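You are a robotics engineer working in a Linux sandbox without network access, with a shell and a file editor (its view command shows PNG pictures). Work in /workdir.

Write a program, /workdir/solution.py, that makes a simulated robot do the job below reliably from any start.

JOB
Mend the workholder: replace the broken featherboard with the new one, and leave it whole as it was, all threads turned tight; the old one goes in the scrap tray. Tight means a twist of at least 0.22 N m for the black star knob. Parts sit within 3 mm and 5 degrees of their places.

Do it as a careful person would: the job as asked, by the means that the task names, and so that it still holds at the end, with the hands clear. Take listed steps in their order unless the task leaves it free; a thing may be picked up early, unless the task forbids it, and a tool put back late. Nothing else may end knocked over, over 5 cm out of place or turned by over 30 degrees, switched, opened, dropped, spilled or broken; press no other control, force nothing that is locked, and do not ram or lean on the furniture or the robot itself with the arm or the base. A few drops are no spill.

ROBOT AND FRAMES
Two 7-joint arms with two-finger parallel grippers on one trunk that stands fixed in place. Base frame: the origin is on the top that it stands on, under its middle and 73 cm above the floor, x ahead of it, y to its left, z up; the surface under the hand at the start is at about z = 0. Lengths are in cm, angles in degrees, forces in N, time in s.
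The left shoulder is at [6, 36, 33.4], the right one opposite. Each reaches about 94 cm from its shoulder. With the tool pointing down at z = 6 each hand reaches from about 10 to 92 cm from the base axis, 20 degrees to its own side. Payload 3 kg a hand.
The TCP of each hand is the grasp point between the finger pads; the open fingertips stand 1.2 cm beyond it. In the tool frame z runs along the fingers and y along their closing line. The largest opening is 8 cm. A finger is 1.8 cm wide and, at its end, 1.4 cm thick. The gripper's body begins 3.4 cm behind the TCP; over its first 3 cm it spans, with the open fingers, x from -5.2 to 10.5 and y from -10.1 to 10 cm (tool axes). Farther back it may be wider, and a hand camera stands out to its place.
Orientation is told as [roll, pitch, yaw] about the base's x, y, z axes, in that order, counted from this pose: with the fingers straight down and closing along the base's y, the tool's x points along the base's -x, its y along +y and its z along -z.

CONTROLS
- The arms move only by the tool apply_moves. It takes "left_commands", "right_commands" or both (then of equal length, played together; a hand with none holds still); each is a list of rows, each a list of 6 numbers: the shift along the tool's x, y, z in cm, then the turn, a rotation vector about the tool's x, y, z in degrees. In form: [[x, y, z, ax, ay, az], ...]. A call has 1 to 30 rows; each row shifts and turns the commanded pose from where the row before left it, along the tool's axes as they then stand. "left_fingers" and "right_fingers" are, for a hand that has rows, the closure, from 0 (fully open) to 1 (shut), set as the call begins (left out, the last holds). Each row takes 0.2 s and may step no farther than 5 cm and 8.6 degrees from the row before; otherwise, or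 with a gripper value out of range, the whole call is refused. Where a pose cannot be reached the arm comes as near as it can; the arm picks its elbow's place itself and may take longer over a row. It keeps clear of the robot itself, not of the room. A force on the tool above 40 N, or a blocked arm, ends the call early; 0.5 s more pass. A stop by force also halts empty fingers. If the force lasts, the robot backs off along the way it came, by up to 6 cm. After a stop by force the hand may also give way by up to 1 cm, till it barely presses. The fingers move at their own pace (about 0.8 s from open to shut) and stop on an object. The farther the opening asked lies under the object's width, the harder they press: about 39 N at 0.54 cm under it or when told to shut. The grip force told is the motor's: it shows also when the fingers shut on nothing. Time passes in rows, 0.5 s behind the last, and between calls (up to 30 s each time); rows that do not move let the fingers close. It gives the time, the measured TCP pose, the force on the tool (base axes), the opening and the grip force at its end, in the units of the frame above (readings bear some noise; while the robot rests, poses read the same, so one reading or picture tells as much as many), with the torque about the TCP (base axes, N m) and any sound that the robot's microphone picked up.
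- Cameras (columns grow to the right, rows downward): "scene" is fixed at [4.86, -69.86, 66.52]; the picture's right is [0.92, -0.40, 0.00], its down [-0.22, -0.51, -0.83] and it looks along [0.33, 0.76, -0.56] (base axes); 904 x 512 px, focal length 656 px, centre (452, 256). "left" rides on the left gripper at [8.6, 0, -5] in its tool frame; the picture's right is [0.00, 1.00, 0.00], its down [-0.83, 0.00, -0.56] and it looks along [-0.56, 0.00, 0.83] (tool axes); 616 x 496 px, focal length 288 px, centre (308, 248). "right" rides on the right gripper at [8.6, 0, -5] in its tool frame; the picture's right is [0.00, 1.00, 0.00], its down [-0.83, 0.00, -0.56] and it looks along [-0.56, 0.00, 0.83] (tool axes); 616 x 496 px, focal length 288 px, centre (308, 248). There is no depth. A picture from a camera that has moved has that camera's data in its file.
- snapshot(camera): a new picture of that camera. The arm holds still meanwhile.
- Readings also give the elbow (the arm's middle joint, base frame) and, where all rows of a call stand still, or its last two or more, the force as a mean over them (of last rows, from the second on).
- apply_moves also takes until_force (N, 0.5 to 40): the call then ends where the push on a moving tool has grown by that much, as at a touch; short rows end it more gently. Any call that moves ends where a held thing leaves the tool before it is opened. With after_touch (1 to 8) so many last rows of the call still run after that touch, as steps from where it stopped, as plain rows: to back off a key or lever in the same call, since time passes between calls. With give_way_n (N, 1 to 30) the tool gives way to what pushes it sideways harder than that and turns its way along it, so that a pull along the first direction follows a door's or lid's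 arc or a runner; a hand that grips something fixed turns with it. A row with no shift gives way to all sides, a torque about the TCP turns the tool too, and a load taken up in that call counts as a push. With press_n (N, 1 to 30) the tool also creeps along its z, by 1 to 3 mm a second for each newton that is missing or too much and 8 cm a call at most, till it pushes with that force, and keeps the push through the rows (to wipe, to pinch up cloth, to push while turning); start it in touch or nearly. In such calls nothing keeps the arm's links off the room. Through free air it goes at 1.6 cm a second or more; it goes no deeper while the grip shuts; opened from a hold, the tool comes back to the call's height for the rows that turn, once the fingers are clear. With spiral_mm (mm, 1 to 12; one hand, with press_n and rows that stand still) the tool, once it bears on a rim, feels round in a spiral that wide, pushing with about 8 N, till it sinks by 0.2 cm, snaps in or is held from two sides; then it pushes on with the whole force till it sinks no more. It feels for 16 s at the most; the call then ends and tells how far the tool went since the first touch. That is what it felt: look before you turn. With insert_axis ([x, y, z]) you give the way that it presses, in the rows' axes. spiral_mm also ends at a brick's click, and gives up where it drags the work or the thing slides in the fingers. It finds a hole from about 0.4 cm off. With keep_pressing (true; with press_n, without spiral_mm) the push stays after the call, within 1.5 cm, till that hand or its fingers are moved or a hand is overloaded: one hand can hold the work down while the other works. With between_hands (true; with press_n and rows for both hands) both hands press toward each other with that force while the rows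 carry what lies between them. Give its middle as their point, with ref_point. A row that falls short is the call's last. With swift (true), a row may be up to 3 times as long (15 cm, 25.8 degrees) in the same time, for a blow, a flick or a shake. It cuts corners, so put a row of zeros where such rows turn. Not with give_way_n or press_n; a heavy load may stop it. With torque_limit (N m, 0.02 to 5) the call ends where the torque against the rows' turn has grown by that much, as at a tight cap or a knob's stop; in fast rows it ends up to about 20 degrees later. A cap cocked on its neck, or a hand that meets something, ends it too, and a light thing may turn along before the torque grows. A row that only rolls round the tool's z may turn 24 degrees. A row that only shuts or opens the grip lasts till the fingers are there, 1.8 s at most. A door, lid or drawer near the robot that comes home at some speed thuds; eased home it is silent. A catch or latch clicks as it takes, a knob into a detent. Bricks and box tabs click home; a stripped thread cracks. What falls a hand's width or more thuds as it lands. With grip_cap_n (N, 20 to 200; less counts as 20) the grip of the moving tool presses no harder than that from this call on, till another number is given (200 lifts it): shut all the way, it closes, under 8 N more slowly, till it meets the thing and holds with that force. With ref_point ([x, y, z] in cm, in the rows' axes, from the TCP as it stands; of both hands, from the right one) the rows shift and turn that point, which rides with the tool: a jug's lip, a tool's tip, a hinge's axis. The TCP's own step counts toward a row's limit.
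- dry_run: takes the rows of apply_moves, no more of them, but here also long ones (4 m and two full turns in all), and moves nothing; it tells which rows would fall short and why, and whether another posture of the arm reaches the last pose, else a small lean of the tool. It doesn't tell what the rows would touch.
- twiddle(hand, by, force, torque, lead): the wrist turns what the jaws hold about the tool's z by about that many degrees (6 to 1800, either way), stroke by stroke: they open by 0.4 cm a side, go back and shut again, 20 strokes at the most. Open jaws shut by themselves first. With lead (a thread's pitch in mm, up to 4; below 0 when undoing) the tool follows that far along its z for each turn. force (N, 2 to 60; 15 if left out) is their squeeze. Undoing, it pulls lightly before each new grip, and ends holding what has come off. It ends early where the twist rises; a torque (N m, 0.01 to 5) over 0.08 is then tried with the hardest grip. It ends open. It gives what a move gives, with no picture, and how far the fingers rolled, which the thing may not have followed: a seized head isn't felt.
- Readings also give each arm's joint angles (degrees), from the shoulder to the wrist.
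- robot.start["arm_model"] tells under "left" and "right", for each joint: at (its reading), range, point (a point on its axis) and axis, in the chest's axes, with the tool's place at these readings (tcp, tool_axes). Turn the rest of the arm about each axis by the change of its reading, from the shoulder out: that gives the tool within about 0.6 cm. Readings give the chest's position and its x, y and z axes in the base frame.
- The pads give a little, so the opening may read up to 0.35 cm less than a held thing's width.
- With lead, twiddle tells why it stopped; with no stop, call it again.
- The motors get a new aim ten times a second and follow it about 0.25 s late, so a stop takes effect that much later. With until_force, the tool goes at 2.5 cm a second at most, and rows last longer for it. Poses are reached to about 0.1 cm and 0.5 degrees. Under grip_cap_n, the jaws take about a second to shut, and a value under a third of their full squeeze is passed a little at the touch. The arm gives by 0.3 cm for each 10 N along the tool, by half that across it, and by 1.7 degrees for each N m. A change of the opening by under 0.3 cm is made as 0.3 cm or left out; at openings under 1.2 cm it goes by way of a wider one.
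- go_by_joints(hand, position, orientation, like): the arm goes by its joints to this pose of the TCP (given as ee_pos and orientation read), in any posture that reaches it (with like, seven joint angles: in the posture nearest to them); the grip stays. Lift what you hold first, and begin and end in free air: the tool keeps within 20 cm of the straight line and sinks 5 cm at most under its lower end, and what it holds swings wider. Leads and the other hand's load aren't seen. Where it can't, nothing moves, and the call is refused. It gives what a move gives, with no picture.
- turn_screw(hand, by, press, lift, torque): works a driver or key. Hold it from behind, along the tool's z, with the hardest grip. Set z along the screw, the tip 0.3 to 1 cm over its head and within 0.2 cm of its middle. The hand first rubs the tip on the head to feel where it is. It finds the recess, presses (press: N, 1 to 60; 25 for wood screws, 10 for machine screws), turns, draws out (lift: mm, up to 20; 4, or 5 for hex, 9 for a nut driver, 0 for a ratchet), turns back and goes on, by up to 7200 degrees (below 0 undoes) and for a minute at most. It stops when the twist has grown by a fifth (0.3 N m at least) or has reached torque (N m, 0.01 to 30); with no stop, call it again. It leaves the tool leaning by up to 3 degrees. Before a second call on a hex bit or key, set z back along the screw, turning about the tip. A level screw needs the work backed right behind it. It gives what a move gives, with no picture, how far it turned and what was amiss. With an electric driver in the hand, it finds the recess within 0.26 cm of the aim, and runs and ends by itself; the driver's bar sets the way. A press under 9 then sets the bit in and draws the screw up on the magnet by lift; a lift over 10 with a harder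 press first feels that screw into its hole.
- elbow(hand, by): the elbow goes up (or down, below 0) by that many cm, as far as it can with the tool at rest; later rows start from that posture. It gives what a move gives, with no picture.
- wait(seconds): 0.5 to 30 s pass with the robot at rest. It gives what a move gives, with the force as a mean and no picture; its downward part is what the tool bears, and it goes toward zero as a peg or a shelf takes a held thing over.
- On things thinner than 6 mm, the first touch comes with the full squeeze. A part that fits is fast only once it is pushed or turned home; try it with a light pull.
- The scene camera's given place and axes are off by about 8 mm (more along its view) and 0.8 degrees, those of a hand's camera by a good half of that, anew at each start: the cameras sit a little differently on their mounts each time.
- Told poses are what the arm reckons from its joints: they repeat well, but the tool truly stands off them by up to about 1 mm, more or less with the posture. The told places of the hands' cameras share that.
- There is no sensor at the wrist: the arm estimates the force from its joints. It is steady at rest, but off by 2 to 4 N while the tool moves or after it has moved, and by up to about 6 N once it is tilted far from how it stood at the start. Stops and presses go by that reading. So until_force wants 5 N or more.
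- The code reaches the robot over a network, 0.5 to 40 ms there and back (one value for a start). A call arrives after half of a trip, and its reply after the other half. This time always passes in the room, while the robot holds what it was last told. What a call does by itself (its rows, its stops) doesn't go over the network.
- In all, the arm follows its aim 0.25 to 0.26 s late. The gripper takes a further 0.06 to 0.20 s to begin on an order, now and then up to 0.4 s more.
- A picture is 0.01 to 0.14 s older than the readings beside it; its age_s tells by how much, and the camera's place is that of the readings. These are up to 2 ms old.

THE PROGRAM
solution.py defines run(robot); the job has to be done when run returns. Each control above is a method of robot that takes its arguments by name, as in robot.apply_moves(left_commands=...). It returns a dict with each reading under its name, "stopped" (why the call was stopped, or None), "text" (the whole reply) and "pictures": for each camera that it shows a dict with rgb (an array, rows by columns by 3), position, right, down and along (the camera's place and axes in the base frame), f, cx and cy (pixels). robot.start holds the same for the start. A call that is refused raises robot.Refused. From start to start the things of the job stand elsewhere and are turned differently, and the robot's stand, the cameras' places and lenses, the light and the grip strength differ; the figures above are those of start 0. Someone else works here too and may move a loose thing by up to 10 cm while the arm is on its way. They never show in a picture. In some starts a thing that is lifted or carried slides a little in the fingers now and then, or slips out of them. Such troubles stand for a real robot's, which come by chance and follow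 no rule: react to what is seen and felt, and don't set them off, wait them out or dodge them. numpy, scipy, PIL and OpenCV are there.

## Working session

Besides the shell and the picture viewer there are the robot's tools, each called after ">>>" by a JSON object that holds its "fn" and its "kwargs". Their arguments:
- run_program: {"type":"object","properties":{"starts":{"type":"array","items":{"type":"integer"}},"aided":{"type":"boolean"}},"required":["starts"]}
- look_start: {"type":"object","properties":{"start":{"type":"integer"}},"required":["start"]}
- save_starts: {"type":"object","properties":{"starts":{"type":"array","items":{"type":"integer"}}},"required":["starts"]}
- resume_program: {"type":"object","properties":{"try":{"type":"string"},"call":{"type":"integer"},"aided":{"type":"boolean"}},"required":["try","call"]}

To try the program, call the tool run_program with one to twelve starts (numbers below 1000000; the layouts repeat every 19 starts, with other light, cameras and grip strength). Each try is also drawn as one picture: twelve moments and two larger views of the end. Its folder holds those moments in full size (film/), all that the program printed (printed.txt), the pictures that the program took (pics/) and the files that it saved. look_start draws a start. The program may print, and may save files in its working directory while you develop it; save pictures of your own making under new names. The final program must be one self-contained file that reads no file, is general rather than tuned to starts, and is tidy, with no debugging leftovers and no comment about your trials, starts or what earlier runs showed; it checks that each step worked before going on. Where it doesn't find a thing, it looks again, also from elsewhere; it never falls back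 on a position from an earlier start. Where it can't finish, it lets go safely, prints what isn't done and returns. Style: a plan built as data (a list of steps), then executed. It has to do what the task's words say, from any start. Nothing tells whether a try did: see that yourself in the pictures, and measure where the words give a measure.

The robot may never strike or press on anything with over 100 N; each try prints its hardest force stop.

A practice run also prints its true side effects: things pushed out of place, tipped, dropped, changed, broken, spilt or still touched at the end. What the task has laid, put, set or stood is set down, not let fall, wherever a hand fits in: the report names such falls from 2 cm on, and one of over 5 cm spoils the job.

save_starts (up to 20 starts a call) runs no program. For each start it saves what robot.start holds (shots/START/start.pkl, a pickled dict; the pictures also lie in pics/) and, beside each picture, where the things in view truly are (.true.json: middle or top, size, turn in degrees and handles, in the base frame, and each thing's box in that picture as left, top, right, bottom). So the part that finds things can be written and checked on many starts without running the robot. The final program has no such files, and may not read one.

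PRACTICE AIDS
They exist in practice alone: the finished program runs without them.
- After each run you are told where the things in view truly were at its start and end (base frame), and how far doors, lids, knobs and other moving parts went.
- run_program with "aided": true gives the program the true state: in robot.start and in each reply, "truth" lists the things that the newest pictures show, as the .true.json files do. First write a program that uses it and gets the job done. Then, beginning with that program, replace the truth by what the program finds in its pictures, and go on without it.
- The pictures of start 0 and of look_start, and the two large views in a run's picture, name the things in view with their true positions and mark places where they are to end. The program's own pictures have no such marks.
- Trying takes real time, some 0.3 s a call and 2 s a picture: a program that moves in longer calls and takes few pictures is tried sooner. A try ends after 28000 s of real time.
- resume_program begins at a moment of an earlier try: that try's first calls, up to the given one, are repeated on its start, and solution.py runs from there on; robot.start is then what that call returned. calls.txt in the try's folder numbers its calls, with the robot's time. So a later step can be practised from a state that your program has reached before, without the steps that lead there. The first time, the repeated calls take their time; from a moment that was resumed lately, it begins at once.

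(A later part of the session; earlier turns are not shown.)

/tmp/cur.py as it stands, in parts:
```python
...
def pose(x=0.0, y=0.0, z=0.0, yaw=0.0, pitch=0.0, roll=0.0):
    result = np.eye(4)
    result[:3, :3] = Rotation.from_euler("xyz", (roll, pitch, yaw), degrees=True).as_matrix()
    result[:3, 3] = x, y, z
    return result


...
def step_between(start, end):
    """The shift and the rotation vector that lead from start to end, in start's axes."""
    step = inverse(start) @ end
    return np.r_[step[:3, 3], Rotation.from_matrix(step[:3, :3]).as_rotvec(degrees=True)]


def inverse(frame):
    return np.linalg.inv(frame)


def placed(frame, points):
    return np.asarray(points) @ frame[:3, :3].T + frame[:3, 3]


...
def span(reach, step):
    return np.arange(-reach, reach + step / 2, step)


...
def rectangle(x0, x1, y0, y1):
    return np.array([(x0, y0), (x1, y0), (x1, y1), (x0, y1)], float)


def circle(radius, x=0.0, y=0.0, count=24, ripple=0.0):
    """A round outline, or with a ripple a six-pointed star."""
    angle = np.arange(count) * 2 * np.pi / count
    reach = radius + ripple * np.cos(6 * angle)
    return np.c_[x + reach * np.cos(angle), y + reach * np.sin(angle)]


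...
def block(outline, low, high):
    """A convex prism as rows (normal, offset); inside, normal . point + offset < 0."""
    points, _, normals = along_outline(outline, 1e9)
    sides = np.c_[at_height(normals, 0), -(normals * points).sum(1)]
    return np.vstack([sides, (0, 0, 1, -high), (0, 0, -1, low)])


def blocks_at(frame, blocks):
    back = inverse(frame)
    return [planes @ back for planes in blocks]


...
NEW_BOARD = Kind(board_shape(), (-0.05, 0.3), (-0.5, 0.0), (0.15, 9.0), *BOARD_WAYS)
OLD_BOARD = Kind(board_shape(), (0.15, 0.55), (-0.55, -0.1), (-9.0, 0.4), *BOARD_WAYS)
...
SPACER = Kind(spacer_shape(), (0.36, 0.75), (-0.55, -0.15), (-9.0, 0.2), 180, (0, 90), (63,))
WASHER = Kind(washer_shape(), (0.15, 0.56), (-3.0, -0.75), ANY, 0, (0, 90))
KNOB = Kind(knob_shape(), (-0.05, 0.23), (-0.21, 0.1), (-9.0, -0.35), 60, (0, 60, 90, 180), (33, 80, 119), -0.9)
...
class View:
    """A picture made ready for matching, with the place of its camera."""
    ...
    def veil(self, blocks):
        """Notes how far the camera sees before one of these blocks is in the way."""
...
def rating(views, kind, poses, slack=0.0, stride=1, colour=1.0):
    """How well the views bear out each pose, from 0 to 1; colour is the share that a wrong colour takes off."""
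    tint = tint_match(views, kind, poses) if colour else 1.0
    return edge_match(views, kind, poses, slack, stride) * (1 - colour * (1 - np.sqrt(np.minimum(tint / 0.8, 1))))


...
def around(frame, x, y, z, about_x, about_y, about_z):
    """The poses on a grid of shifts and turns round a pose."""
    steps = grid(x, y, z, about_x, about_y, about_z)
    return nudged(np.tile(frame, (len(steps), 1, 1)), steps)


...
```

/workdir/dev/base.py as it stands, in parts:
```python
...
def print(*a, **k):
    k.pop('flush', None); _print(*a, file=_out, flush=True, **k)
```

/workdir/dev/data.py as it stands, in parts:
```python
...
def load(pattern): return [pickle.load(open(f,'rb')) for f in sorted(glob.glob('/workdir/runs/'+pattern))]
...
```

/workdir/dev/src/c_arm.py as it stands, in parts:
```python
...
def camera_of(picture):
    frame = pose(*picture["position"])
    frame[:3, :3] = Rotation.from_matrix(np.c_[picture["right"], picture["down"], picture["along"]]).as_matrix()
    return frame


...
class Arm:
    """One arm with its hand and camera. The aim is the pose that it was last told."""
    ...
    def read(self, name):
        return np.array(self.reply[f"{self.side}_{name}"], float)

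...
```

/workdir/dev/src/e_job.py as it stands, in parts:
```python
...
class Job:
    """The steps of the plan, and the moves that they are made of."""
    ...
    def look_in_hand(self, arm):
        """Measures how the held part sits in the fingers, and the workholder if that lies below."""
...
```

```bash
cd /workdir && cat dev/t34.py; python3 -c "
import pickle
s=pickle.load(open('runs/038_start199/s025.pkl','rb'))
for k,v in s.items(): print(k,type(v),getattr(v,'shape',None) or (str(v)[:300]))
"; grep -n "def look\b" -B2 -A25 dev/src/c_arm.py; sed -n 255,266p dev/src/c_arm.py; cat dev/harness.py | head -80
```

```text
import sys,json,glob,pickle,numpy as np,cv2
from PIL import Image
ns={}
exec(open(sys.argv[1] if len(sys.argv)>1 else 'dev/final_v3.py').read(),ns); globals().update(ns)
np.set_printoptions(precision=2,suppress=True)
D='runs/043_start411/pics/'
def pic(n):
    j=json.load(open(D+n+'.json')); j['rgb']=np.array(Image.open(D+n+'.png').convert('RGB')); return j
fs=sorted(f.split('/')[-1][:-4] for f in glob.glob(D+'*left.png'))
plate=pose(40.5,-4.5,0,-90)
cal=[f for f in fs if 20<pic(f)['position'][2]<26][:5]
views=[View(pic(n),camera_of(pic(n))) for n in cal]
mount=np.eye(4); frame=plate
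for reaches in ((20,14,10,8),(8,6,4,3,2),(2,2,2)):
    frame,c=refine(views,ASSEMBLY.shape,frame,(0.05,0.05,0,0,0,0.1),reaches,(0.6,0.6,1,0.7,0.7,0.7)); mount=mount@c
print(cal,step_between(np.eye(4),mount),[round(edge_match([v],ASSEMBLY,frame[None])[0],2) for v in views])
lens=np.eye(4); lens[:3,:3]=Rotation.from_matrix(np.c_[(0,1,0),(-.83,0,-.56),(-.56,0,.83)]).as_matrix(); lens[:3,3]=8.6,0,-5
def view(n,opening):
    told=camera_of(pic(n)); v=View(pic(n),told@mount); v.tool=told@inverse(lens)
    v.own=blocks_at(v.tool,[block(rectangle(-1.3,1.3,*sorted((s*opening/2,s*14))),-4,1.4) for s in(-1,1)]); return v.veil(v.own)
if __name__=='__main__':
  for n in ('334_left','374_left','381_left','395_left','402_left','415_left'): print(n,view(n,4).tool[:3,3])
  for n,kind,hold,op in (('402_left',SPACER,1.6,4),('271_left',SPACER,1.6,4),('334_left',NEW_BOARD,1.75,5.4),('374_left',NEW_BOARD,1.75,5.4)):
    v=view(n,op); v.camera=inverse(v.tool)@v.camera; g0=inverse(pose(z=hold)@DOWN)
    for slide,swing in ((1.25,9),(3.0,45)):
      for reach in (7,0):
        guesses=around(g0,span(slide+reach,0.25),[0],np.arange(-0.5,slide,0.25),[0],span(swing,3),[0])
        g,s=search([v],kind,guesses,(0.15,0.05,0.15,0.5,2,0.5),(0.5,0.1,0.5,1,4,1),colour=0)
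        print(n,slide,reach,g[:3,3],step_between(g0,g)[3:],round(s,2))
  W=Image.new('RGB',(616*3,496))
  for i,n in enumerate(('334_left','402_left','415_left')): W.paste(Image.open(D+n+'.png'),(616*i,0))
  W.save('/tmp/m.png')
pic <class 'dict'> {'position': array([33.05, 41.63, 18.44]), 'right': array([-0.7083,  0.7059, -0.0027]), 'down': array([0.5798, 0.5839, 0.5682]), 'along': array([ 0.4027,  0.4009, -0.8228]), 'f': 287.5, 'cx': 308.0, 'cy': 248.0, 'age_s': 0.052, 'rgb': array([137,  80,  78, ...,  66,  96, 130], shape=(384902,), dtype
read <class 'dict'> {'stopped': None, 'text': 'clock: 525.5\nleft_ee_pos: [39.12, 47.86, 13.47]\nleft_orientation: [-0.1, -0.5, 45.0]\nleft_wrist_force: [-0.1, -1.9, -0.8]\nleft_moment: [0.19, -0.04, 0.04]\nleft_grip_width: 3.93\nleft_gripper_force: 44.5\nleft_joint angles: [-17.4, -9.1, -2.5, 165.3, -1.3, 23.4, 26.3]\
hand <class 'str'> left
mount <class 'numpy.ndarray'> (4, 4)
lens <class 'numpy.ndarray'> (4, 4)
held <class 'tuple'> ('spacer', array([[-0.99997721, -0.00577838, -0.00349065, -0.01383737],
       [-0.00576619,  0.99997728, -0.00349063,  0.13623533],
       [ 0.00351074, -0.00347042, -0.99998782,  1.60959236],
       [ 0.        ,  0.        ,  0.        ,  1.        ]]))
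frames <class 'dict'> {'workholder': (array([[-7.07490251e-01,  7.06723104e-01,  8.00884000e-11,
         3.26791555e+01],
       [-7.06723104e-01, -7.07490251e-01,  2.56779862e-11,
         1.04542951e+01],
       [ 7.48089883e-11, -3.84333977e-11,  1.00000000e+00,
         3.09788878e-09],
       [ 0.00000000e+00,  0.0
237-        return off
238-
239:    def look(self, blocks=(), with_part=True):
240-        """A view from the hand's camera, in which the fingers and the blocks hide what lies behind."""
241-        picture = self.robot.snapshot(camera=self.side)["pictures"][self.side]
242-        told = camera_of(picture)
243-        view = View(picture, told @ self.mount)
244-        view.tool = told @ inverse(self.lens)
245-        view.own = self.in_the_way(view.tool, with_part)
246-        return view.veil(view.own + list(blocks))
247-
248-    def share_in_sight(self, tool, points, blocks):
249-        """The share of the points that the camera would see from this pose."""
250-        camera = tool @ self.lens
251-        rays = placed(inverse(camera), points)
252-        picture = self.robot.start["pictures"][self.side]
253-        framed = (np.abs(rays[:, :2]) * picture["f"] < 0.93 * rays[:, 2:] * (picture["cx"], picture["cy"])).all(1)
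254-        blocks = blocks_at(inverse(camera), blocks + self.in_the_way(tool))
255-        return float((framed & (first_hit(rays, blocks) > 0.95)).mean())
256-
257-    def in_the_way(self, tool, with_part=True):
258-        """The blocks of the gripper and of what it holds, as far as they hide things from the camera."""
259-        blocks = [block(rectangle(-1.3, 1.3, *sorted((side * self.opening / 2, side * 14))), -4, 1.4)
260-                  for side in (-1, 1)] + [block(rectangle(-2.3, 2.3, -14, 14), -10, -3.4)]
261-        if self.part and with_part:
262-            blocks += blocks_at(self.grasp, self.part.kind.shape.blocks)
263-        return blocks_at(tool, blocks)
        return float((framed & (first_hit(rays, blocks) > 0.95)).mean())

    def in_the_way(self, tool, with_part=True):
        """The blocks of the gripper and of what it holds, as far as they hide things from the camera."""
        blocks = [block(rectangle(-1.3, 1.3, *sorted((side * self.opening / 2, side * 14))), -4, 1.4)
                  for side in (-1, 1)] + [block(rectangle(-2.3, 2.3, -14, 14), -10, -3.4)]
        if self.part and with_part:
            blocks += blocks_at(self.grasp, self.part.kind.shape.blocks)
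        return blocks_at(tool, blocks)


# ======== development harness (never in the final file)
import pickle as _pk, time as _tm, traceback as _tb
_log = open("log.txt", "w")
_n = [0, 0]
def _say(*a): print(*a, file=_log, flush=True)
def _r(x, d=2): return np.round(np.asarray(x, float), d).tolist()
def _fr(F): return None if F is None else (_r(F[:3, 3]), round(float(heading(F[:, 0])), 1), round(float(lean(F)), 1))
class _Proxy:
    def __init__(s, robot): s._r = robot; s.start = robot.start; s.Refused = robot.Refused; s.last = robot.start; s.truth = {}
    def __getattr__(s, name):
        def f(**kw):
            try: r = getattr(s._r, name)(**kw)
            except s.Refused as e: _say("!! REFUSED", name, e); raise
            _n[0] += 1
            if name == "snapshot":
                h = kw["camera"]; p = dict(r["pictures"][h]); p["rgb"] = cv2.imencode(".png", p["rgb"])[1]
                d = {k: v for k, v in s.last.items() if k not in ("pictures", "arm_model")}; d["truth"] = r.get("truth", [])
                j = _JOB[0]; arm = next((a for a in j.arms if a.side == h), None)
                _pk.dump({"pic": p, "read": d, "hand": h, "mount": arm and arm.mount, "lens": arm and arm.lens, "held": arm and arm.part and (arm.part.name, arm.grasp),
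                          "frames": {t.name: (t.frame, t.on_studs) for t in [j.scene.plate, j.scene.tray, j.scene.leaflet, *j.scene.parts.values()]}}, open("s%03d.pkl" % _n[1], "wb"))
                _say(f"    #{_n[0]} snap s{_n[1]:03d}"); _n[1] += 1
                for o in r.get("truth", []):
                    if "centre" in o:
                        key = (o["name"], *o["centre"], o["yaw"], o["tilt"])
                        if key not in s.truth: s.truth[key] = 1; _say("      T", *key)
                return r
            h = kw.get("hand") or ("left" if "left_commands" in kw else "right")
            if h + "_ee_pos" in r:
                s.last = r
                o = {k.replace(h + "_", ""): (len(v) if "commands" in k else _r(v, 0 if k == "like" else 2)) for k, v in kw.items() if k not in ("hand", "insert_axis", "orientation")}
                _say(f"    #{_n[0]} {name[:7]} {h[0]} {o} t{r['clock']}", r[h + "_ee_pos"], r[h + "_orientation"], "F", r[h + "_wrist_force"], "Mz", r[h + "_moment"][2], "w", r[h + "_grip_width"], "q", _r(r[h + "_joint angles"], 0), ("STOP " + r["stopped"][:200]) if r["stopped"] else "")
                x = [l for l in r["text"].split("\n") if not l.startswith(("left_", "right_", "chest", "clock", "left joints", "right joints", "truth")) and l != r["stopped"] and l.strip() and l not in s.truth]
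                for l in x:
                    if l.startswith("stops so"): s.truth[l] = 1
                if x: _say("      X", [l[:200] for l in x[:5]])
            return r
        return f
_JOB = [None]
def _trace(cls, name, show=lambda s, a, r: ""):
    orig = getattr(cls, name)
    def f(s, *a, **k):
        lab = name + " " + " ".join(x.name if isinstance(x, Thing) else x.side if isinstance(x, Arm) else x if isinstance(x, str) else "" for x in a)
        t = _tm.process_time()
        if name == "attempt": _JOB[0] = s; _say("==", lab, "call", _n[0])
        try: r = orig(s, *a, **k)
        except (Trouble, ValueError) as e:
            if not getattr(e, "told", 0): e.told = 1; _say("!! TROUBLE in", lab, ":", e if isinstance(e, Trouble) else _tb.format_exc())
            raise
        if name != "attempt" and show: _say("  >", lab, show(s, a, r), "cpu %.1f" % (_tm.process_time() - t))
        return r
    setattr(cls, name, f)
_search = search
def search(views, kind, *a, **k):
    r = _search(views, kind, *a, **k); _say("      search", _fr(r[0]), round(r[1], 2)); return r
_trace(Job, "attempt")
_trace(Job, "survey", lambda s, a, r: [(t.name, _fr(t.frame)) for t in (s.scene.plate, s.scene.leaflet, s.scene.tray, s.scene.parts["new featherboard"])])
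_trace(Job, "calibrate", lambda s, a, r: (_fr(a[1].frame), _r(step_between(np.eye(4), a[0].mount))))
_trace(Job, "sight", lambda s, a, r: (bool(r), _fr(a[1].frame)))
_trace(Job, "hunt", lambda s, a, r: _fr(a[0].frame))
_trace(Job, "look_in_hand", lambda s, a, r: (_r(a[0].grasp[:3, 3]), _r(step_between(DOWN, a[0].grasp)[3:], 1), round(float(lean(DOWN @ a[0].grasp)), 1)))
_trace(Scene, "route", lambda s, a, r: (r[0] and (r[0].arm.side, round(float(r[0].cost), 1), _fr(inverse(r[0].grasp) @ DOWN)), r[1] and _fr(r[1][0][1])))
_trace(Job, "remeasure", lambda s, a, r: _fr(s.scene.plate.frame))
_trace(Job, "look_round", lambda s, a, r: (round(r, 2), a[0].on_studs, _fr(a[0].frame)))
for _m in ("take", "set_down", "slide_on", "unscrew", "start_thread", "screw_down", "twist_tight", "put_aside", "scrap", "fit", "screw_on", "measure_workholder", "recover", "withdraw", "empty_hands", "unload"):
    _trace(Job, _m, None)
_trace(Scene, "haul", lambda s, a, r: ("??", r and (r[0].side, _fr(r[1]), _r(r[2], 1))))
_by_cost = by_cost
def by_cost(options):
    r = _by_cost(options)
    if r and isinstance(r[0][1], tuple) and len(r[0][1]) == 2 and isinstance(r[0][1][1], list) and (len(r[0][1][1]) > 1 or r[0][0] > 2.5):
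        _say("  ?? crossing options", len(r), "cost %.2f" % r[0][0], "legs", len(r[0][1][1]))
    return r
_run = run
def run(robot):
    try: _run(_Proxy(robot))
    except Exception:
        _say(_tb.format_exc()); print(_tb.format_exc()[-600:])
    _say("END")
```

```bash
cd /workdir && cat dev/src/[a-z]_*.py > /tmp/cand.py && cat > dev/t37.py <<'E'
import sys,pickle,numpy as np,cv2,random
from multiprocessing import Pool
exec(open('/tmp/cand.py').read())
np.set_printoptions(precision=2,suppress=True)
K={'spacer':SPACER,'new featherboard':NEW_BOARD,'old featherboard':OLD_BOARD} if 'OLD_BOARD' in globals() else None
rows=pickle.load(open('/tmp/inhand.pkl','rb'))
big=[r for r in rows if abs(r[3][0])>1.2 or abs(r[3][2])>1.2]
random.seed(1); rest=random.sample([r for r in rows if r[2] in K and r[0]>'runs/035'],30)
class A:
    in_the_way=Arm.in_the_way
def one(r):
    s=pickle.load(open(f'{r[0]}/s{r[1]}.pkl','rb')); p=dict(s['pic']); p['rgb']=cv2.imdecode(p['rgb'],1)
    if r[2] not in K: return None
    a=A(); a.opening=s['read'][s['hand']+'_grip_width']; a.grasp=s['held'][1]; a.part=type('P',(),dict(kind=K[r[2]],name=r[2]))()
    def look(with_part):
        told=camera_of(p); v=View(p,told@s['mount']); v.tool=told@inverse(s['lens']); v.own=a.in_the_way(v.tool,False); return v.veil(v.own)
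    a.look=look
    j=type('J',(),{})(); j.scene=type('S',(),{})(); j.scene.plate=type('P',(),dict(frame=pose(500,500,0)))()
    global search
    sc=[]; o=search
    def sr(*x,**k):
        q=o(*x,**k); sc.append(round(q[1],2)); return q
    search=sr
    try: Job.look_in_hand(j,a); out=(a.grasp-s['held'][1])[:3,3]
    except Trouble: out='TROUBLE'
    search=o
    return r[0],r[1],r[2],'was',r[3].round(2),'now',out,sc
with Pool(4) as P:
    for x in P.map(one,big+rest):
        if x: print(*x)
E
grep -n "^OLD\|^NEW\|^SPACER\|^[A-Z_]* = Kind" /tmp/cand.py; nproc; time timeout 300 python3 dev/t37.py
```

```text
346:PLATE = Kind(plate_shape(), (-0.3, 0.08), (-0.45, -0.1), ANY)
347:LEAFLET = Kind(leaflet_shape(), (0.0, 0.2), (-0.25, 0.0), (-0.15, 9.0))
348:TRAY = Kind(tray_shape(), (0.45, 1.6), (-0.45, 0.0), ANY, 180)
349:NEW_BOARD = Kind(board_shape(), (-0.05, 0.3), (-0.5, 0.0), (0.15, 9.0), *BOARD_WAYS)
350:OLD_BOARD = Kind(board_shape(), (0.15, 0.55), (-0.55, -0.1), (-9.0, 0.4), *BOARD_WAYS)
351:ORANGE_BOARD = Kind(board_shape(), (0.5, 1.6), (-1.6, -0.3), ANY, *BOARD_WAYS)
352:BOARD_TIP = Kind(tip_shape(), ANY, ANY, ANY)
353:SPACER = Kind(spacer_shape(), (0.36, 0.75), (-0.55, -0.15), (-9.0, 0.2), 180, (0, 90), (63,))
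354:WASHER = Kind(washer_shape(), (0.15, 0.56), (-3.0, -0.75), ANY, 0, (0, 90))
355:KNOB = Kind(knob_shape(), (-0.05, 0.23), (-0.21, 0.1), (-9.0, -0.35), 60, (0, 60, 90, 180), (33, 80, 119), -0.9)
356:ASSEMBLY = Kind(Shape().add(PLATE.shape, pose()).add(ORANGE_BOARD.shape, pose(z=5.2)), ANY, ANY, ANY)
2
runs/022_start10 076 new featherboard was [-8.09  0.01  0.01] now [-6.34 -0.05  1.64] [0.6, 0.77]
runs/038_start199 025 spacer was [-9.97 -0.04  1.37] now [-5.85  0.04  0.05] [0.48, 0.75]
runs/042_start10 019 new featherboard was [ 1.7  -0.07 -0.1 ] now [ 3.21 -0.04 -0.09] [0.8]
runs/036_start178 036 new featherboard was [-0.18  0.04 -0.01] now [-0.18  0.04 -0.01] [0.89]
runs/042_start5 013 new featherboard was [ 0.03  0.06 -0.18] now [ 0.03  0.06 -0.19] [0.43, 0.92]
runs/036_start121 041 spacer was [ 0.1  -0.02  0.01] now [ 0.1  -0.02  0.01] [0.91]
runs/037_start203 034 new featherboard was [-0.13  0.09  0.03] now [-0.13  0.09  0.03] [0.85]
runs/036_start159 019 spacer was [-0.01  0.14  0.02] now [-0.01  0.13  0.02] [0.9]
runs/041_start315 038 spacer was [-0.28  0.01  0.01] now [-0.29  0.01  0.01] [0.89]
runs/038_start235 026 new featherboard was [ 0.18 -0.08  0.01] now [ 0.18 -0.08  0.01] [0.82]
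runs/038_start93 031 spacer was [-0.12  0.07 -0.02] now [-0.12  0.07 -0.02] [0.85]
runs/038_start202 031 spacer was [-0.09 -0.02  0.04] now [-0.09 -0.02  0.04] [0.86]
runs/037_start199 032 new featherboard was [-0.28 -0.19  0.03] now [-0.28 -0.19  0.03] [0.85]
runs/036_start139 019 spacer was [-0.15 -0.07 -0.02] now [-0.15 -0.07 -0.02] [0.94]
runs/041_start311 025 spacer was [0.05 0.07 0.03] now [0.05 0.07 0.03] [0.9]
runs/036_start116 019 spacer was [-0.21 -0.08  0.35] now [-0.21 -0.08  0.35] [0.94]
runs/038_start206 031 new featherboard was [-0.08  0.09  0.03] now [-0.08  0.09  0.03] [0.77]
runs/038_start214 029 spacer was [ 0.   -0.07  0.01] now [-0.   -0.07  0.01] [0.89]
runs/036_start102 019 spacer was [ 0.01 -0.15  0.33] now [ 0.01 -0.15  0.33] [0.92]
runs/038_start235 019 spacer was [-0.11 -0.09  0.01] now [-0.1  -0.08  0.01] [0.89]
runs/037_start205 030 new featherboard was [-0.11 -0.18 -0.  ] now [-0.11 -0.18 -0.  ] [0.89]
runs/037_start201 037 spacer was [0.   0.1  0.02] now [-0.    0.1   0.02] [0.93]
runs/036_start139 029 spacer was [-0.11 -0.01 -0.02] now [-0.12 -0.01 -0.02] [0.88]
runs/038_start120 019 spacer was [-0.07  0.11  0.01] now [-0.08  0.11  0.01] [0.86]
runs/042_start13 008 new featherboard was [0.   0.06 0.05] now [0.   0.06 0.05] [0.83]
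runs/036_start112 028 new featherboard was [ 0.06 -0.01 -0.02] now [ 0.06 -0.01 -0.02] [0.88]
runs/036_start112 031 spacer was [ 0.13 -0.05 -0.04] now [ 0.13 -0.05 -0.04] [0.9]
runs/038_start120 029 spacer was [-0.05  0.13  0.01] now [-0.05  0.13  0.01] [0.86]
runs/037_start205 033 spacer was [ 0.1  -0.06  0.03] now [ 0.1  -0.07  0.03] [0.9]
runs/036_start102 026 new featherboard was [ 0.02 -0.14 -0.01] now [ 0.02 -0.14 -0.01] [0.85]
runs/042_start2 013 new featherboard was [-0.11 -0.06 -0.08] now [-0.12 -0.06 -0.07] [0.83]
runs/038_start217 026 new featherboard was [ 0.12  0.08 -0.02] now [ 0.12  0.08 -0.02] [0.93]
runs/037_start193 035 spacer was [-0.15  0.09 -0.  ] now [-0.15  0.09  0.  ] [0.86]
real	0m55.547s
user	1m36.274s
sys	0m9.691s
```

```bash
cd /workdir && python3 - <<'E'
import pickle,cv2,numpy as np
ims=[]
for d,n in (('022_start10','076'),('038_start199','025'),('042_start10','019')):
    s=pickle.load(open(f'runs/{d}/s{n}.pkl','rb')); ims.append(cv2.imdecode(s['pic']['rgb'],1)[...,::-1]); print(d,s['held'][0],s['held'][1][:3,3].round(2),[ (o['name'],o['centre'],o['yaw'],o['tilt']) for o in s['read']['truth'] if 'centre' in o and o['centre'][2]>7], s['read'][s['hand']+'_ee_pos'], s['read'][s['hand']+'_orientation'])
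cv2.imwrite('/tmp/m.png',np.hstack(ims))
E
grep -n "snap s025" -B8 -A14 runs/038_start199/log.txt | cut -c1-220;  grep -n "snap s019" -B4 -A14 runs/042_start10/log.txt | cut -c1-220
```

```text
022_start10 new featherboard [ 0.   -0.02  1.79] [('new featherboard', [40.5, -9.1, 12.4], 89.0, 0), ('featherboard leaflet', [68.1, -3.4, 13.3], -90.0, 0)] [40.59, -4.53, 13.49] [0.1, -0.1, -90.8]
038_start199 spacer [-0.01  0.14  1.61] [('walnut spacer', [39.1, 47.8, 12.9], 45.0, 1)] [39.12, 47.86, 13.47] [-0.1, -0.5, 45.0]
042_start10 new featherboard [-0.03 -0.71  1.13] [('new featherboard', [39.8, -42.9, 12.6], -90.0, 60), ('black star knob', [40.5, -0.5, 8.7], -90.0, 0), ('black star knob', [40.5, -8.5, 8.7], -90.0, 0)] [40.31, -39.57, 13.49] [30.0, -0.5, 89.8]
301-      search ([32.57, 10.56, 3.2], -134.9, 0.3) 0.79
302-  > sight left spacer  (True, ([32.68, 10.45, 3.2], -135.0, 0.0)) cpu 2.9
303-    #220 apply_m l {'commands': 1, 'fingers': 0.34} t512.8 [32.67, 10.42, 13.48] [0.0, 0.2, -135.1] F [-1.0, 0.0, -0.3] Mz 0.15 w 5.35 q [44.0, -6.0, -0.0, 162.0, -0.0, 24.0, -91.0] 
304-    #221 apply_m l {'commands': 5} t514.3 [32.69, 10.46, 7.12] [0.0, 0.2, -135.2] F [-0.4, -1.0, -0.6] Mz 0.07 w 5.35 q [43.0, 7.0, 0.0, 161.0, -1.0, 12.0, -91.0] 
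305-    #222 apply_m l {'commands': 6, 'until_force': 9.0} t516.0 [32.69, 10.44, 4.85] [0.0, 0.2, -135.1] F [-2.4, 1.1, -0.3] Mz 0.04 w 5.35 q [43.0, 12.0, 0.0, 160.0, -2.0, 8.0, -90.0] 
306-    #223 apply_m l {'commands': 1, 'fingers': 1.0} t517.7 [32.6, 10.56, 4.81] [-0.2, -0.2, -134.7] F [-1.7, 2.6, -0.9] Mz -0.06 w 3.93 q [42.0, 12.0, 1.0, 160.0, -1.0, 8.0, -91.0] 
307-    #224 apply_m l {'commands': 18, 'until_force': 25.0} t521.8 [32.69, 10.44, 13.48] [0.0, -0.1, -134.7] F [-1.2, 0.4, -1.6] Mz -0.08 w 3.93 q [42.0, -6.0, 2.0, 162.0, 1.0, 25.0, -92.0] 
308-    #225 go_by_j l {'position': [39.14, 47.82, 13.5], 'like': [-20.0, -9.0, -0.0, 165.0, 0.0, 24.0, 25.0]} t525.5 [39.12, 47.86, 13.47] [-0.1, -0.5, 45.0] F [-0.1, -1.9, -0.8] Mz 0.04 w 3.93 q [-17.0, -9.0, -2.0, 165
309:    #226 snap s025
310-      T walnut spacer 39.1 47.8 12.9 45.0 1
311-      search ([-1.24, 0.07, 2.01], -179.5, 179.5) 0.48
312-      search ([-9.98, 0.1, 2.98], -179.4, 162.1) 0.88
313-  > look_in_hand left ([-9.98, 0.1, 2.98], [0.5, 17.9, -0.6], 17.9) cpu 3.8
314-!! TROUBLE in set_down left table  : the spacer cannot go to the table as it is held
315-!! TROUBLE in set_down left table  : the spacer cannot go to the table as it is held
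316-    #227 go_by_j l {'position': [41.16, 59.46, 13.5], 'like': [-34.0, 1.0, 0.0, 152.0, 0.0, 27.0, -154.0]} t535.3 [41.16, 59.5, 13.5] [-0.4, -0.4, -120.0] F [-1.0, 0.4, -2.3] Mz -0.07 w 3.93 q [-25.0, 1.0, -8.0, 152.
317-    #228 apply_m l {'commands': 30, 'until_force': 7.0} t541.9 [41.13, 59.45, 4.81] [-0.4, -0.4, -120.1] F [-1.8, -0.8, -0.8] Mz 0.02 w 3.93 q [-27.0, 17.0, -5.0, 150.0, 6.0, 13.0, -158.0] 
318-    #229 apply_m l {'commands': 16, 'until_force': 7.0} t545.1 [41.1, 59.48, 1.6] [-0.4, -0.3, -120.1] F [0.2, 1.6, -0.1] Mz -0.03 w 3.93 q [-29.0, 23.0, -3.0, 149.0, 7.0, 9.0, -159.0] STOP stopped in row 13 (left ha
319-    #230 apply_m l {'commands': 1, 'fingers': 0.35} t546.1 [41.11, 59.4, 1.6] [-0.1, -0.7, -120.1] F [-0.8, 1.2, -1.0] Mz -0.04 w 5.21 q [-30.0, 23.0, -2.0, 149.0, 7.0, 9.0, -159.0] 
320-    #231 apply_m l {'commands': 5} t547.6 [41.0, 59.37, 13.5] [-0.1, -0.6, -120.1] F [-0.8, 0.0, -1.7] Mz -0.08 w 5.21 q [-28.0, 1.0, -6.0, 152.0, 1.0, 27.0, -154.0] 
321-    #232 go_by_j l {'position': [38.44, 54.9, 24.0], 'like': [-30.0, -22.0, 0.0, 157.0, -0.0, 45.0, -149.0]} t549.9 [38.42, 54.93, 23.99] [0.0, -0.1, -119.1] F [-0.9, -0.1, -0.8] Mz -0.06 w 5.21 q [-27.0, -22.0, -4.0
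322-    #233 snap s026
323-      T walnut spacer 41.1 59.4 1.0 -120.0 0
109-    #56 apply_m r {'commands': 10, 'until_force': 9.0} t179.4 [48.83, -31.41, 3.83] [12.3, 0.3, 17.3] F [-1.7, 0.4, 0.8] Mz -0.03 w 2.7 q [-1.0, 20.0, 7.0, 145.0, 29.0, 20.0, -40.0] 
110-    #57 apply_m r {'commands': 1, 'fingers': 1.0} t180.5 [48.83, -31.42, 3.81] [12.3, 0.3, 17.3] F [-2.2, 0.0, 1.8] Mz 0.03 w 1.39 q [-1.0, 20.0, 7.0, 145.0, 29.0, 20.0, -40.0] 
111-    #58 apply_m r {'commands': 9} t182.8 [48.82, -31.41, 13.57] [12.3, 0.3, 17.3] F [-1.3, 1.5, -1.4] Mz 0.08 w 1.39 q [0.0, 3.0, 4.0, 148.0, 21.0, 34.0, -32.0] 
112-    #59 go_by_j r {'position': [40.32, -39.55, 13.5], 'like': [-5.0, 4.0, -0.0, 145.0, -2.0, 61.0, -93.0]} t185.1 [40.31, -39.57, 13.49] [30.0, -0.5, 89.8] F [-3.0, 2.2, 0.4] Mz 0.08 w 1.36 q [-6.0, 4.0, 1.0, 145.0, 
113:    #60 snap s019
114-      T new featherboard 39.8 -42.9 12.6 -90.0 60
115-      search ([1.67, -0.78, 1.03], 0.0, 89.9) 0.89
116-  > look_in_hand right ([1.67, -0.78, 1.03], [-0.2, 127.3, 127.0], 90.1) cpu 2.7
117-    #61 apply_m r {'commands': 1} t188.6 [40.21, -37.82, 13.47] [30.2, 0.0, 90.2] F [-3.3, 0.2, 0.3] Mz -0.05 w 1.36 q [-4.0, 4.0, 2.0, 145.0, -2.0, 61.0, -91.0] 
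118-    #62 apply_m r {'commands': 5} t190.1 [40.21, -37.86, 7.16] [30.1, 0.1, 90.3] F [-2.9, 1.4, 1.1] Mz -0.07 w 1.36 q [-4.0, 13.0, 2.0, 145.0, -2.0, 52.0, -91.0] 
119-    #63 apply_m r {'commands': 6, 'until_force': 9.0} t191.8 [40.23, -37.91, 4.39] [29.8, 0.3, 89.8] F [-3.3, 1.5, 0.0] Mz -0.01 w 1.36 q [-4.0, 18.0, 2.0, 145.0, -3.0, 47.0, -90.0] 
120-    #64 apply_m r {'commands': 10, 'until_force': 6.0} t193.7 [40.27, -37.87, 3.57] [29.8, 0.2, 89.8] F [-2.3, 1.3, 0.9] Mz 0.13 w 1.36 q [-4.0, 19.0, 2.0, 144.0, -3.0, 46.0, -90.0] STOP stopped in row 7 (right hand)
121-    #65 apply_m r {'commands': 1, 'fingers': 0.67} t194.6 [40.27, -37.87, 3.56] [29.8, 0.2, 89.8] F [-2.4, 1.4, 0.4] Mz 0.12 w 2.67 q [-4.0, 19.0, 2.0, 144.0, -3.0, 46.0, -90.0] 
122-    #66 apply_m r {'commands': 3} t195.7 [42.46, -37.88, 7.54] [29.8, 0.2, 89.8] F [-1.7, 1.5, -0.4] Mz 0.0 w 2.67 q [-4.0, 15.0, 2.0, 141.0, -2.0, 53.0, -90.0] 
123-    #67 apply_m r {'commands': 3} t196.8 [42.48, -37.85, 13.48] [29.9, 0.4, 89.8] F [-2.9, 1.1, 1.6] Mz 0.14 w 2.67 q [-5.0, 6.0, 2.0, 141.0, -2.0, 62.0, -91.0] 
124-    #68 go_by_j r {'position': [43.2, -46.52, 24.0], 'like': [-16.0, -20.0, 0.0, 155.0, -0.0, 45.0, -149.0]} t199.0 [43.18, -46.5, 24.04] [-0.1, -0.1, 133.5] F [-1.6, 0.8, 0.2] Mz 0.02 w 2.67 q [-17.0, -20.0, 2.0, 15
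125-    #69 snap s020
126-      T new featherboard 41.9 -41.3 0.7 -91.0 0
127-    #70 go_by_j r {'position': [35.59, -45.65, 24.0], 'like': [-18.0, -36.0, -0.0, 167.0, 0.0, 49.0, -52.0]} t204.2 [35.57, -45.61, 24.02] [0.0, 0.1, 33.4] F [-2.1, -1.2, 0.7] Mz 0.15 w 2.67 q [-17.0, -36.0, -1.0, 16
```

View /tmp/m.png

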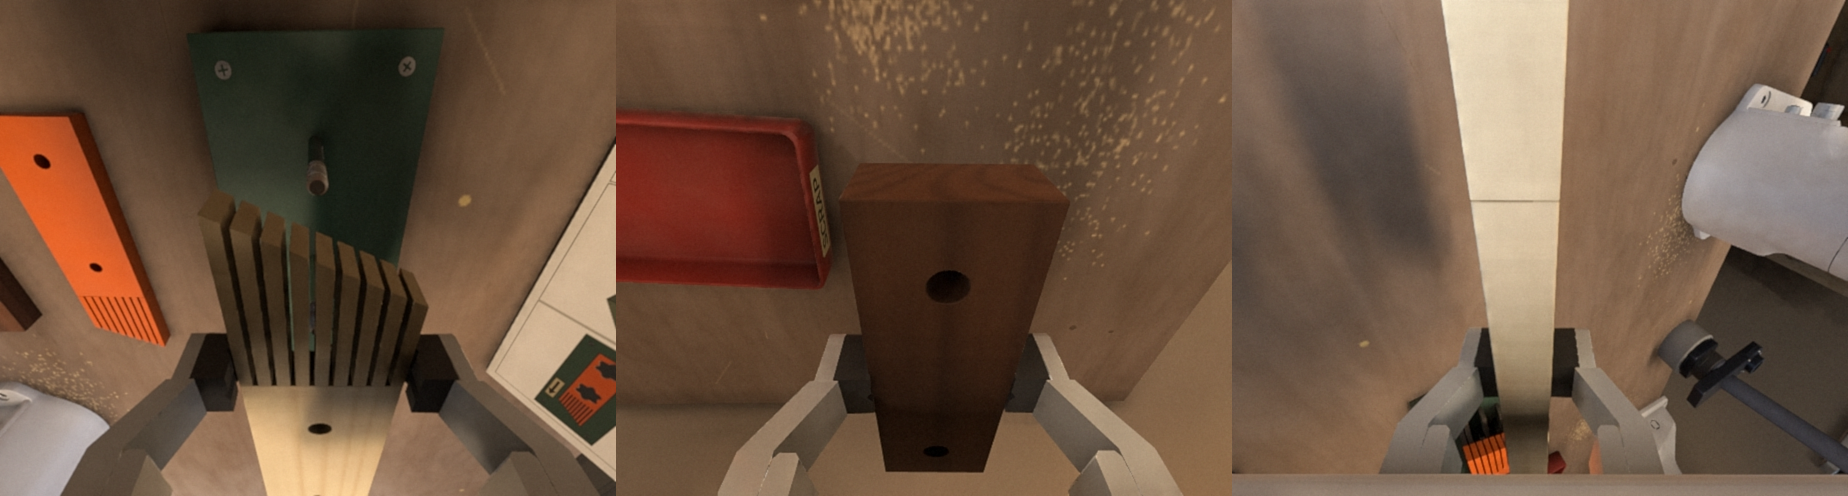

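```bash
cd /workdir && grep -n "^def search" -A32 /tmp/cand.py; grep -n "^def edge_match" -A32 /tmp/cand.py; grep -n "def attune" -A22 /tmp/cand.py; grep -n "def calibrate" -A32 /tmp/cand.py; grep -n "calibrate\|look_in_hand" runs/038_start199/log.txt | cut -c1-200; grep -n "look_in_hand" /tmp/cand.py; python3 - <<'E'
exec(open('/tmp/cand.py').read())
for k in (NEW_BOARD,SPACER,WASHER,KNOB): e=k.shape.edges[:,0,0]; print(e.min(),e.max(),k.size)
E
```

```text
571:def search(views, kind, guesses, spread, freedom, colour=1.0, reaches=(4, 3, 2, 2), barred=()):
572-    """The best pose within spread (three shifts, three turns) of any guess, and its rating.
573-
574-    The thing's middle cannot be in any of the barred blocks.
575-    """
576-    def allowed(poses):
577-        return clearances(placed_at_each(poses, kind.middle[None])[:, 0], barred) > 0
578-
579-    spread, slack = np.array(spread, float), max(spread[:3])
580-    poses = guesses[allowed(guesses)]
581-    if not len(poses):
582-        return np.eye(4), 0.0
583-    if colour == 1:
584-        tints = tint_match(views, kind, poses)
585-        poses = poses[np.argsort(-tints)[:min(max((tints > 0.3).sum(), 1), 60000)]]
586-    chance = np.random.default_rng(0)
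587-    for count, stride in ((300, 3), (100, 2), (40, 1), (6, 1)):
588-        scores = rating(views, kind, poses, slack, stride, colour) * allowed(poses)
589-        poses = best_distinct(poses, scores, kind.size, 2.5 * slack + 0.2, count)
590-        if count > 6:
591-            steps = chance.uniform(-1, 1, (len(poses), 30, 6)) * spread
592-            steps[:, 0] = 0
593-            poses = nudged(np.repeat(poses, 30, axis=0), steps.reshape(-1, 6))
594-            spread, slack = spread * 0.55, slack * 0.5
595-    poses = np.array([refine(views, kind.shape, frame, freedom, reaches)[0] for frame in poses])
596-    scores = rating(views, kind, poses, colour=colour) * allowed(poses)
597-    return poses[scores.argmax()], float(scores.max())
598-
599-
600-def around(frame, x, y, z, about_x, about_y, about_z):
601-    """The poses on a grid of shifts and turns round a pose."""
602-    steps = grid(x, y, z, about_x, about_y, about_z)
603-    return nudged(np.tile(frame, (len(steps), 1, 1)), steps)
515:def edge_match(views, kind, poses, slack=0.0, stride=1):
516-    """The share of a kind's edges that the views bear out; little counts of what is mostly hidden."""
517-    edges = kind.shape.edges[::stride]
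518-    sums = [in_batches(lambda some: view.edge_sums(edges, some, slack), poses) for view in views]
519-    fit, seen, facing = sum(sums)
520-    return fit / np.maximum(seen, 0.55 * facing / len(views) + 1)
521-
522-
523-def rating(views, kind, poses, slack=0.0, stride=1, colour=1.0):
524-    """How well the views bear out each pose, from 0 to 1; colour is the share that a wrong colour takes off."""
525-    tint = tint_match(views, kind, poses) if colour else 1.0
526-    return edge_match(views, kind, poses, slack, stride) * (1 - colour * (1 - np.sqrt(np.minimum(tint / 0.8, 1))))
527-
528-
529-def refine(views, shape, frame, freedom, reaches=(4, 3, 2, 2), mount_freedom=None):
530-    """Fits a pose to the edges; with mount_freedom also the place of the camera on its hand.
531-
532-    A freedom tells how far each of three shifts and three turns may be off.
533-    Gives the pose and the camera's correction, which the views have taken on.
534-    """
535-    limits = np.r_[freedom, np.zeros(6) if mount_freedom is None else mount_freedom] + 1e-5
536-    total, correction = np.zeros(12), np.eye(4)
537-    for reach in reaches:
538-        levers, misses, weights = [], [], []
539-        for view in views:
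540-            place, lever, miss, weight = view.matches(shape.edges, frame, reach)
541-            outer = lever @ view.camera[:3, :3].T
542-            arm = placed(view.camera, place) - frame[:3, 3]
543-            levers.append(np.c_[outer, np.radians(np.cross(arm, outer)),
544-                                -lever, -np.radians(np.cross(place, lever))])
545-            misses.append(miss)
546-            weights.append(weight)
547-        levers, misses, weights = np.vstack(levers), np.concatenate(misses), np.concatenate(weights)
1641:    def attune(self, arm, for_studs=False):
1642-        """Makes an arm ready for fine work, by the workholder or else by a long part in its reach."""
1643-        scene = self.scene
1644-        if not arm.calibrated:
1645-            things = [scene.plate] + [part for part in scene.parts.values()
1646-                                      if not part.on_studs and part.kind.size > 5 and lean(part.frame) < LEVEL]
1647-            thing = min(things, key=lambda thing: max(abs(arm.polar(thing.middle)[0] - 46), 22))
1648-            if thing is not scene.plate:
1649-                view = self.view_of(arm, thing, self.over(arm, thing, 30))
1650-                if view:
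1651-                    frame, score = lying_about([view], thing.kind, thing.frame[:3, 3], 13, scene.barred(thing))
1652-                    scene.locate(thing, frame if score > FOUND else thing.frame)
1653-            self.calibrate(arm, thing)
1654-        if for_studs and arm is not scene.measurer:
1655-            self.remeasure(arm, self.view_of(arm, scene.plate, self.over(arm, scene.plate, 17)))
1656-
1657-    def look_in_hand(self, arm):
1658-        """Measures how the held part sits in the fingers, and the workholder if that lies below."""
1659-        view, kind = arm.look(with_part=False), arm.part.kind
1660-        camera, view.camera = view.camera, inverse(view.tool) @ view.camera
1661-        reach = np.ptp(kind.shape.edges[:, 0, 0]) / 2 + 0.5
1662-        beyond_fingers = [block(rectangle(*ends, -50, 50), -50, 50) for ends in ((-50, -reach), (reach, 50))]
1663-        best = (0.0, None)
1599:    def calibrate(self, arm, thing):
1600-        """Measures how the camera sits on the hand, and with that the thing, from views all round it."""
1601-        whole = thing is self.scene.plate and self.scene.in_place(self.scene.parts["orange featherboard"])
1602-        kind = ASSEMBLY if whole else thing.kind
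1603-        views, alone = [], []
1604-        for turn, aside in ((90, 7), (90, -7), (0, 0), (-90, -7), (-90, 7)):
1605-            view = self.view_of(arm, thing, self.over(arm, thing, 19, turn) @ pose(-2, aside))
1606-            if view:
1607-                guesses = around(thing.frame, span(2, 0.5), span(2, 0.5), span(1.8, 0.6), [0], [0], [0])
1608-                frame, score = search([view], kind, guesses, (0.3, 0.3, 0.4, 0.6, 0.6, 1.5), (1, 1, 1, 1, 1, 2), 0)
1609-                if score > FOUND:
1610-                    views.append(view)
1611-                    alone.append(frame)
1612-        if len(views) < 4:
1613-            raise Trouble(f"too few good views of the {thing.name}")
1614-        frame = thing.frame @ twists(np.mean([step_between(thing.frame, one) for one in alone], 0) * (1, 1, 0, 0, 0, 1))
1615-        mount = twists(np.mean([step_between(view.camera, frame @ inverse(one) @ view.camera)
1616-                                for view, one in zip(views, alone)], 0))
1617-        for view in views:
1618-            view.camera = view.camera @ mount
1619-        for reaches in ((8, 6, 4, 3, 2), (2, 2, 2)):
1620-            self.scene.locate(thing, frame)
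1621-            for view in views:
1622-                view.veil(view.own + self.scene.blocks(thing))
1623-            frame, correction = refine(views, kind.shape, frame, (1, 1, 0, 0, 0, 3), reaches,
1624-                                       (0.6, 0.6, 1, 0.7, 0.7, 0.7))
1625-            mount = mount @ correction
1626-        if min(edge_match([view], kind, frame[None])[0] for view in views) < FOUND:
1627-            raise Trouble(f"the views of the {thing.name} do not agree")
1628-        self.scene.locate(thing, frame)
1629-        arm.mount, arm.calibrated = arm.mount @ mount, True
1630-        if thing is self.scene.plate:
1631-            self.scene.measurer = arm
46:  > calibrate left workholder (([32.63, 10.46, 0.0], -135.0, 0.0), [-0.55, 0.4, 0.41, 0.24, 0.41, 0.19]) cpu 21.4
119:  > look_in_hand left ([-0.23, -0.11, 2.27], [0.0, -0.5, 179.6], 0.3) cpu 2.7
147:  > calibrate right workholder (([32.44, 10.62, 0.0], -135.1, 0.0), [0.55, -0.04, -0.31, 0.1, 0.6, -0.48]) cpu 21.1
212:  > look_in_hand right ([-0.03, 0.04, 2.28], [-0.3, -0.2, 178.7], 0.2) cpu 2.8
236:  > look_in_hand right ([0.24, 0.06, 1.27], [0.1, 0.0, 135.2], 0.1) cpu 2.4
260:  > look_in_hand right ([0.31, 0.04, 1.31], [-0.3, -0.3, 44.8], 0.4) cpu 2.6
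283:  > look_in_hand right ([0.21, 0.04, 1.43], [-0.2, -0.0, -0.3], 0.2) cpu 2.5
313:  > look_in_hand left ([-9.98, 0.1, 2.98], [0.5, 17.9, -0.6], 17.9) cpu 3.8
363:  > look_in_hand left ([-7.93, -0.06, 2.66], [0.8, 7.5, 0.9], 7.5) cpu 3.3
380:  > look_in_hand left ([-0.04, -0.15, 2.12], [0.3, -0.3, -0.1], 0.4) cpu 2.8
416:  > look_in_hand left ([-0.24, -0.15, 1.79], [-0.5, 0.1, -0.3], 0.5) cpu 3.0
446:  > look_in_hand left ([-0.02, -0.15, 1.53], [-0.2, -0.0, -0.1], 0.2) cpu 2.9
482:  > look_in_hand right ([0.24, 0.05, 1.45], [-0.2, -0.1, -0.0], 0.2) cpu 3.2
512:  > look_in_hand right ([0.33, 0.05, 1.37], [-0.0, -0.0, 30.5], 0.0) cpu 2.4
544:  > look_in_hand right ([0.25, 0.05, 1.25], [0.0, -0.0, 135.3], 0.0) cpu 2.9
575:  > look_in_hand right ([0.25, 0.02, 2.2], [0.2, 0.2, -179.3], 0.1) cpu 2.8
655:  > look_in_hand right ([0.28, 0.06, 2.23], [0.1, -0.1, 60.1], 0.1) cpu 2.4
1657:    def look_in_hand(self, arm):
1764:                self.look_in_hand(arm)
-6.5 13.246153846153845 13.4785826164739
-6.0 6.0 6.25
-1.3761480784023479 1.3761480784023479 1.3880228059233346
-2.037501758627057 2.037501758627057 2.0416872547672766
```

```bash
cd /workdir && cat > dev/t38.py <<'E'
import sys,pickle,numpy as np,cv2
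exec(open('/tmp/cand.py').read())
np.set_printoptions(precision=2,suppress=True)
ims=[]
for d,n,kind,x in (('022_start10','076',NEW_BOARD,-8.09),('038_start199','025',SPACER,0),('038_start199','034',SPACER,0),):
    s=pickle.load(open(f'runs/{d}/s{n}.pkl','rb')); p=dict(s['pic']); p['rgb']=cv2.imdecode(p['rgb'],1)
    op=s['read'][s['hand']+'_grip_width']; g0=s['held'][1].copy(); print(d,n,s['held'][0],g0[:3,3],(s['lens']@s['mount'])[:3,3],step_between(np.eye(4),s['mount']))
    g0[0,3]=x
    for body in (0,2.3,2.0):
        told=camera_of(p); v=View(p,told@s['mount']); v.tool=told@inverse(s['lens'])
        own=[block(rectangle(-1.3,1.3,*sorted((q*op/2,q*14))),-4,1.4) for q in(-1,1)]+([block(rectangle(-body,body,-14,14),-10,-3.4)] if body else [])
        v.veil(blocks_at(v.tool,own)); v.camera=inverse(v.tool)@v.camera
        g,sc=search([v],kind,around(g0,span(1,0.25),[0],np.arange(-0.5,1.25,.25),[0],span(9,3),[0]),(0.15,0.05,0.15,0.5,2,0.5),(0.5,0.1,0.5,1,4,1),colour=0)
        print('  body',body,g[:3,3],step_between(g0,g)[3:],round(sc,2), 'at g0',rating([v],kind,g0[None],colour=0))
    im=p['rgb'][...,::-1].copy()
    pts=placed(inverse(v.camera)@g0,kind.shape.edges[:,0]); uv=pts[:,:2]/pts[:,2:]*p['f']+(p['cx'],p['cy'])
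    for u in uv: cv2.circle(im,tuple(int(a) for a in u),1,(0,255,0),-1)
    ims.append(im)
cv2.imwrite('/tmp/m.png',np.hstack(ims))
E
python3 dev/t38.py
```

```text
022_start10 076 new featherboard [ 0.   -0.02  1.79] [ 8.01 -0.31 -4.99] [-0.3   0.38  0.37  0.26 -0.74  0.23]
  body 0 [-8.1  -0.01  1.79] [-0.14  0.08 -0.26] 0.64 at g0 [0.61]
  body 2.3 [-8.1  -0.01  1.79] [-0.06  0.09 -0.26] 0.6 at g0 [0.57]
  body 2.0 [-8.1  -0.01  1.79] [-0.14  0.08 -0.26] 0.64 at g0 [0.61]
038_start199 025 spacer [-0.01  0.14  1.61] [ 7.99 -0.68 -4.96] [-0.55  0.4   0.41  0.24  0.41  0.19]
  body 0 [-0.27 -0.06  1.75] [ 0.53 -1.08 -0.67] 0.7 at g0 [0.19]
  body 2.3 [-0.27 -0.06  1.75] [ 0.53 -1.08 -0.67] 0.7 at g0 [0.19]
  body 2.0 [-0.27 -0.06  1.75] [ 0.53 -1.08 -0.67] 0.7 at g0 [0.19]
038_start199 034 broken featherboard [0.02 0.12 2.12] [ 7.99 -0.68 -4.96] [-0.55  0.4   0.41  0.24  0.41  0.19]
  body 0 [0.49 0.2  2.09] [0.62 0.22 0.19] 0.47 at g0 [0.14]
  body 2.3 [0.49 0.2  2.09] [0.62 0.22 0.19] 0.47 at g0 [0.14]
  body 2.0 [0.49 0.2  2.09] [0.62 0.22 0.19] 0.47 at g0 [0.14]
```

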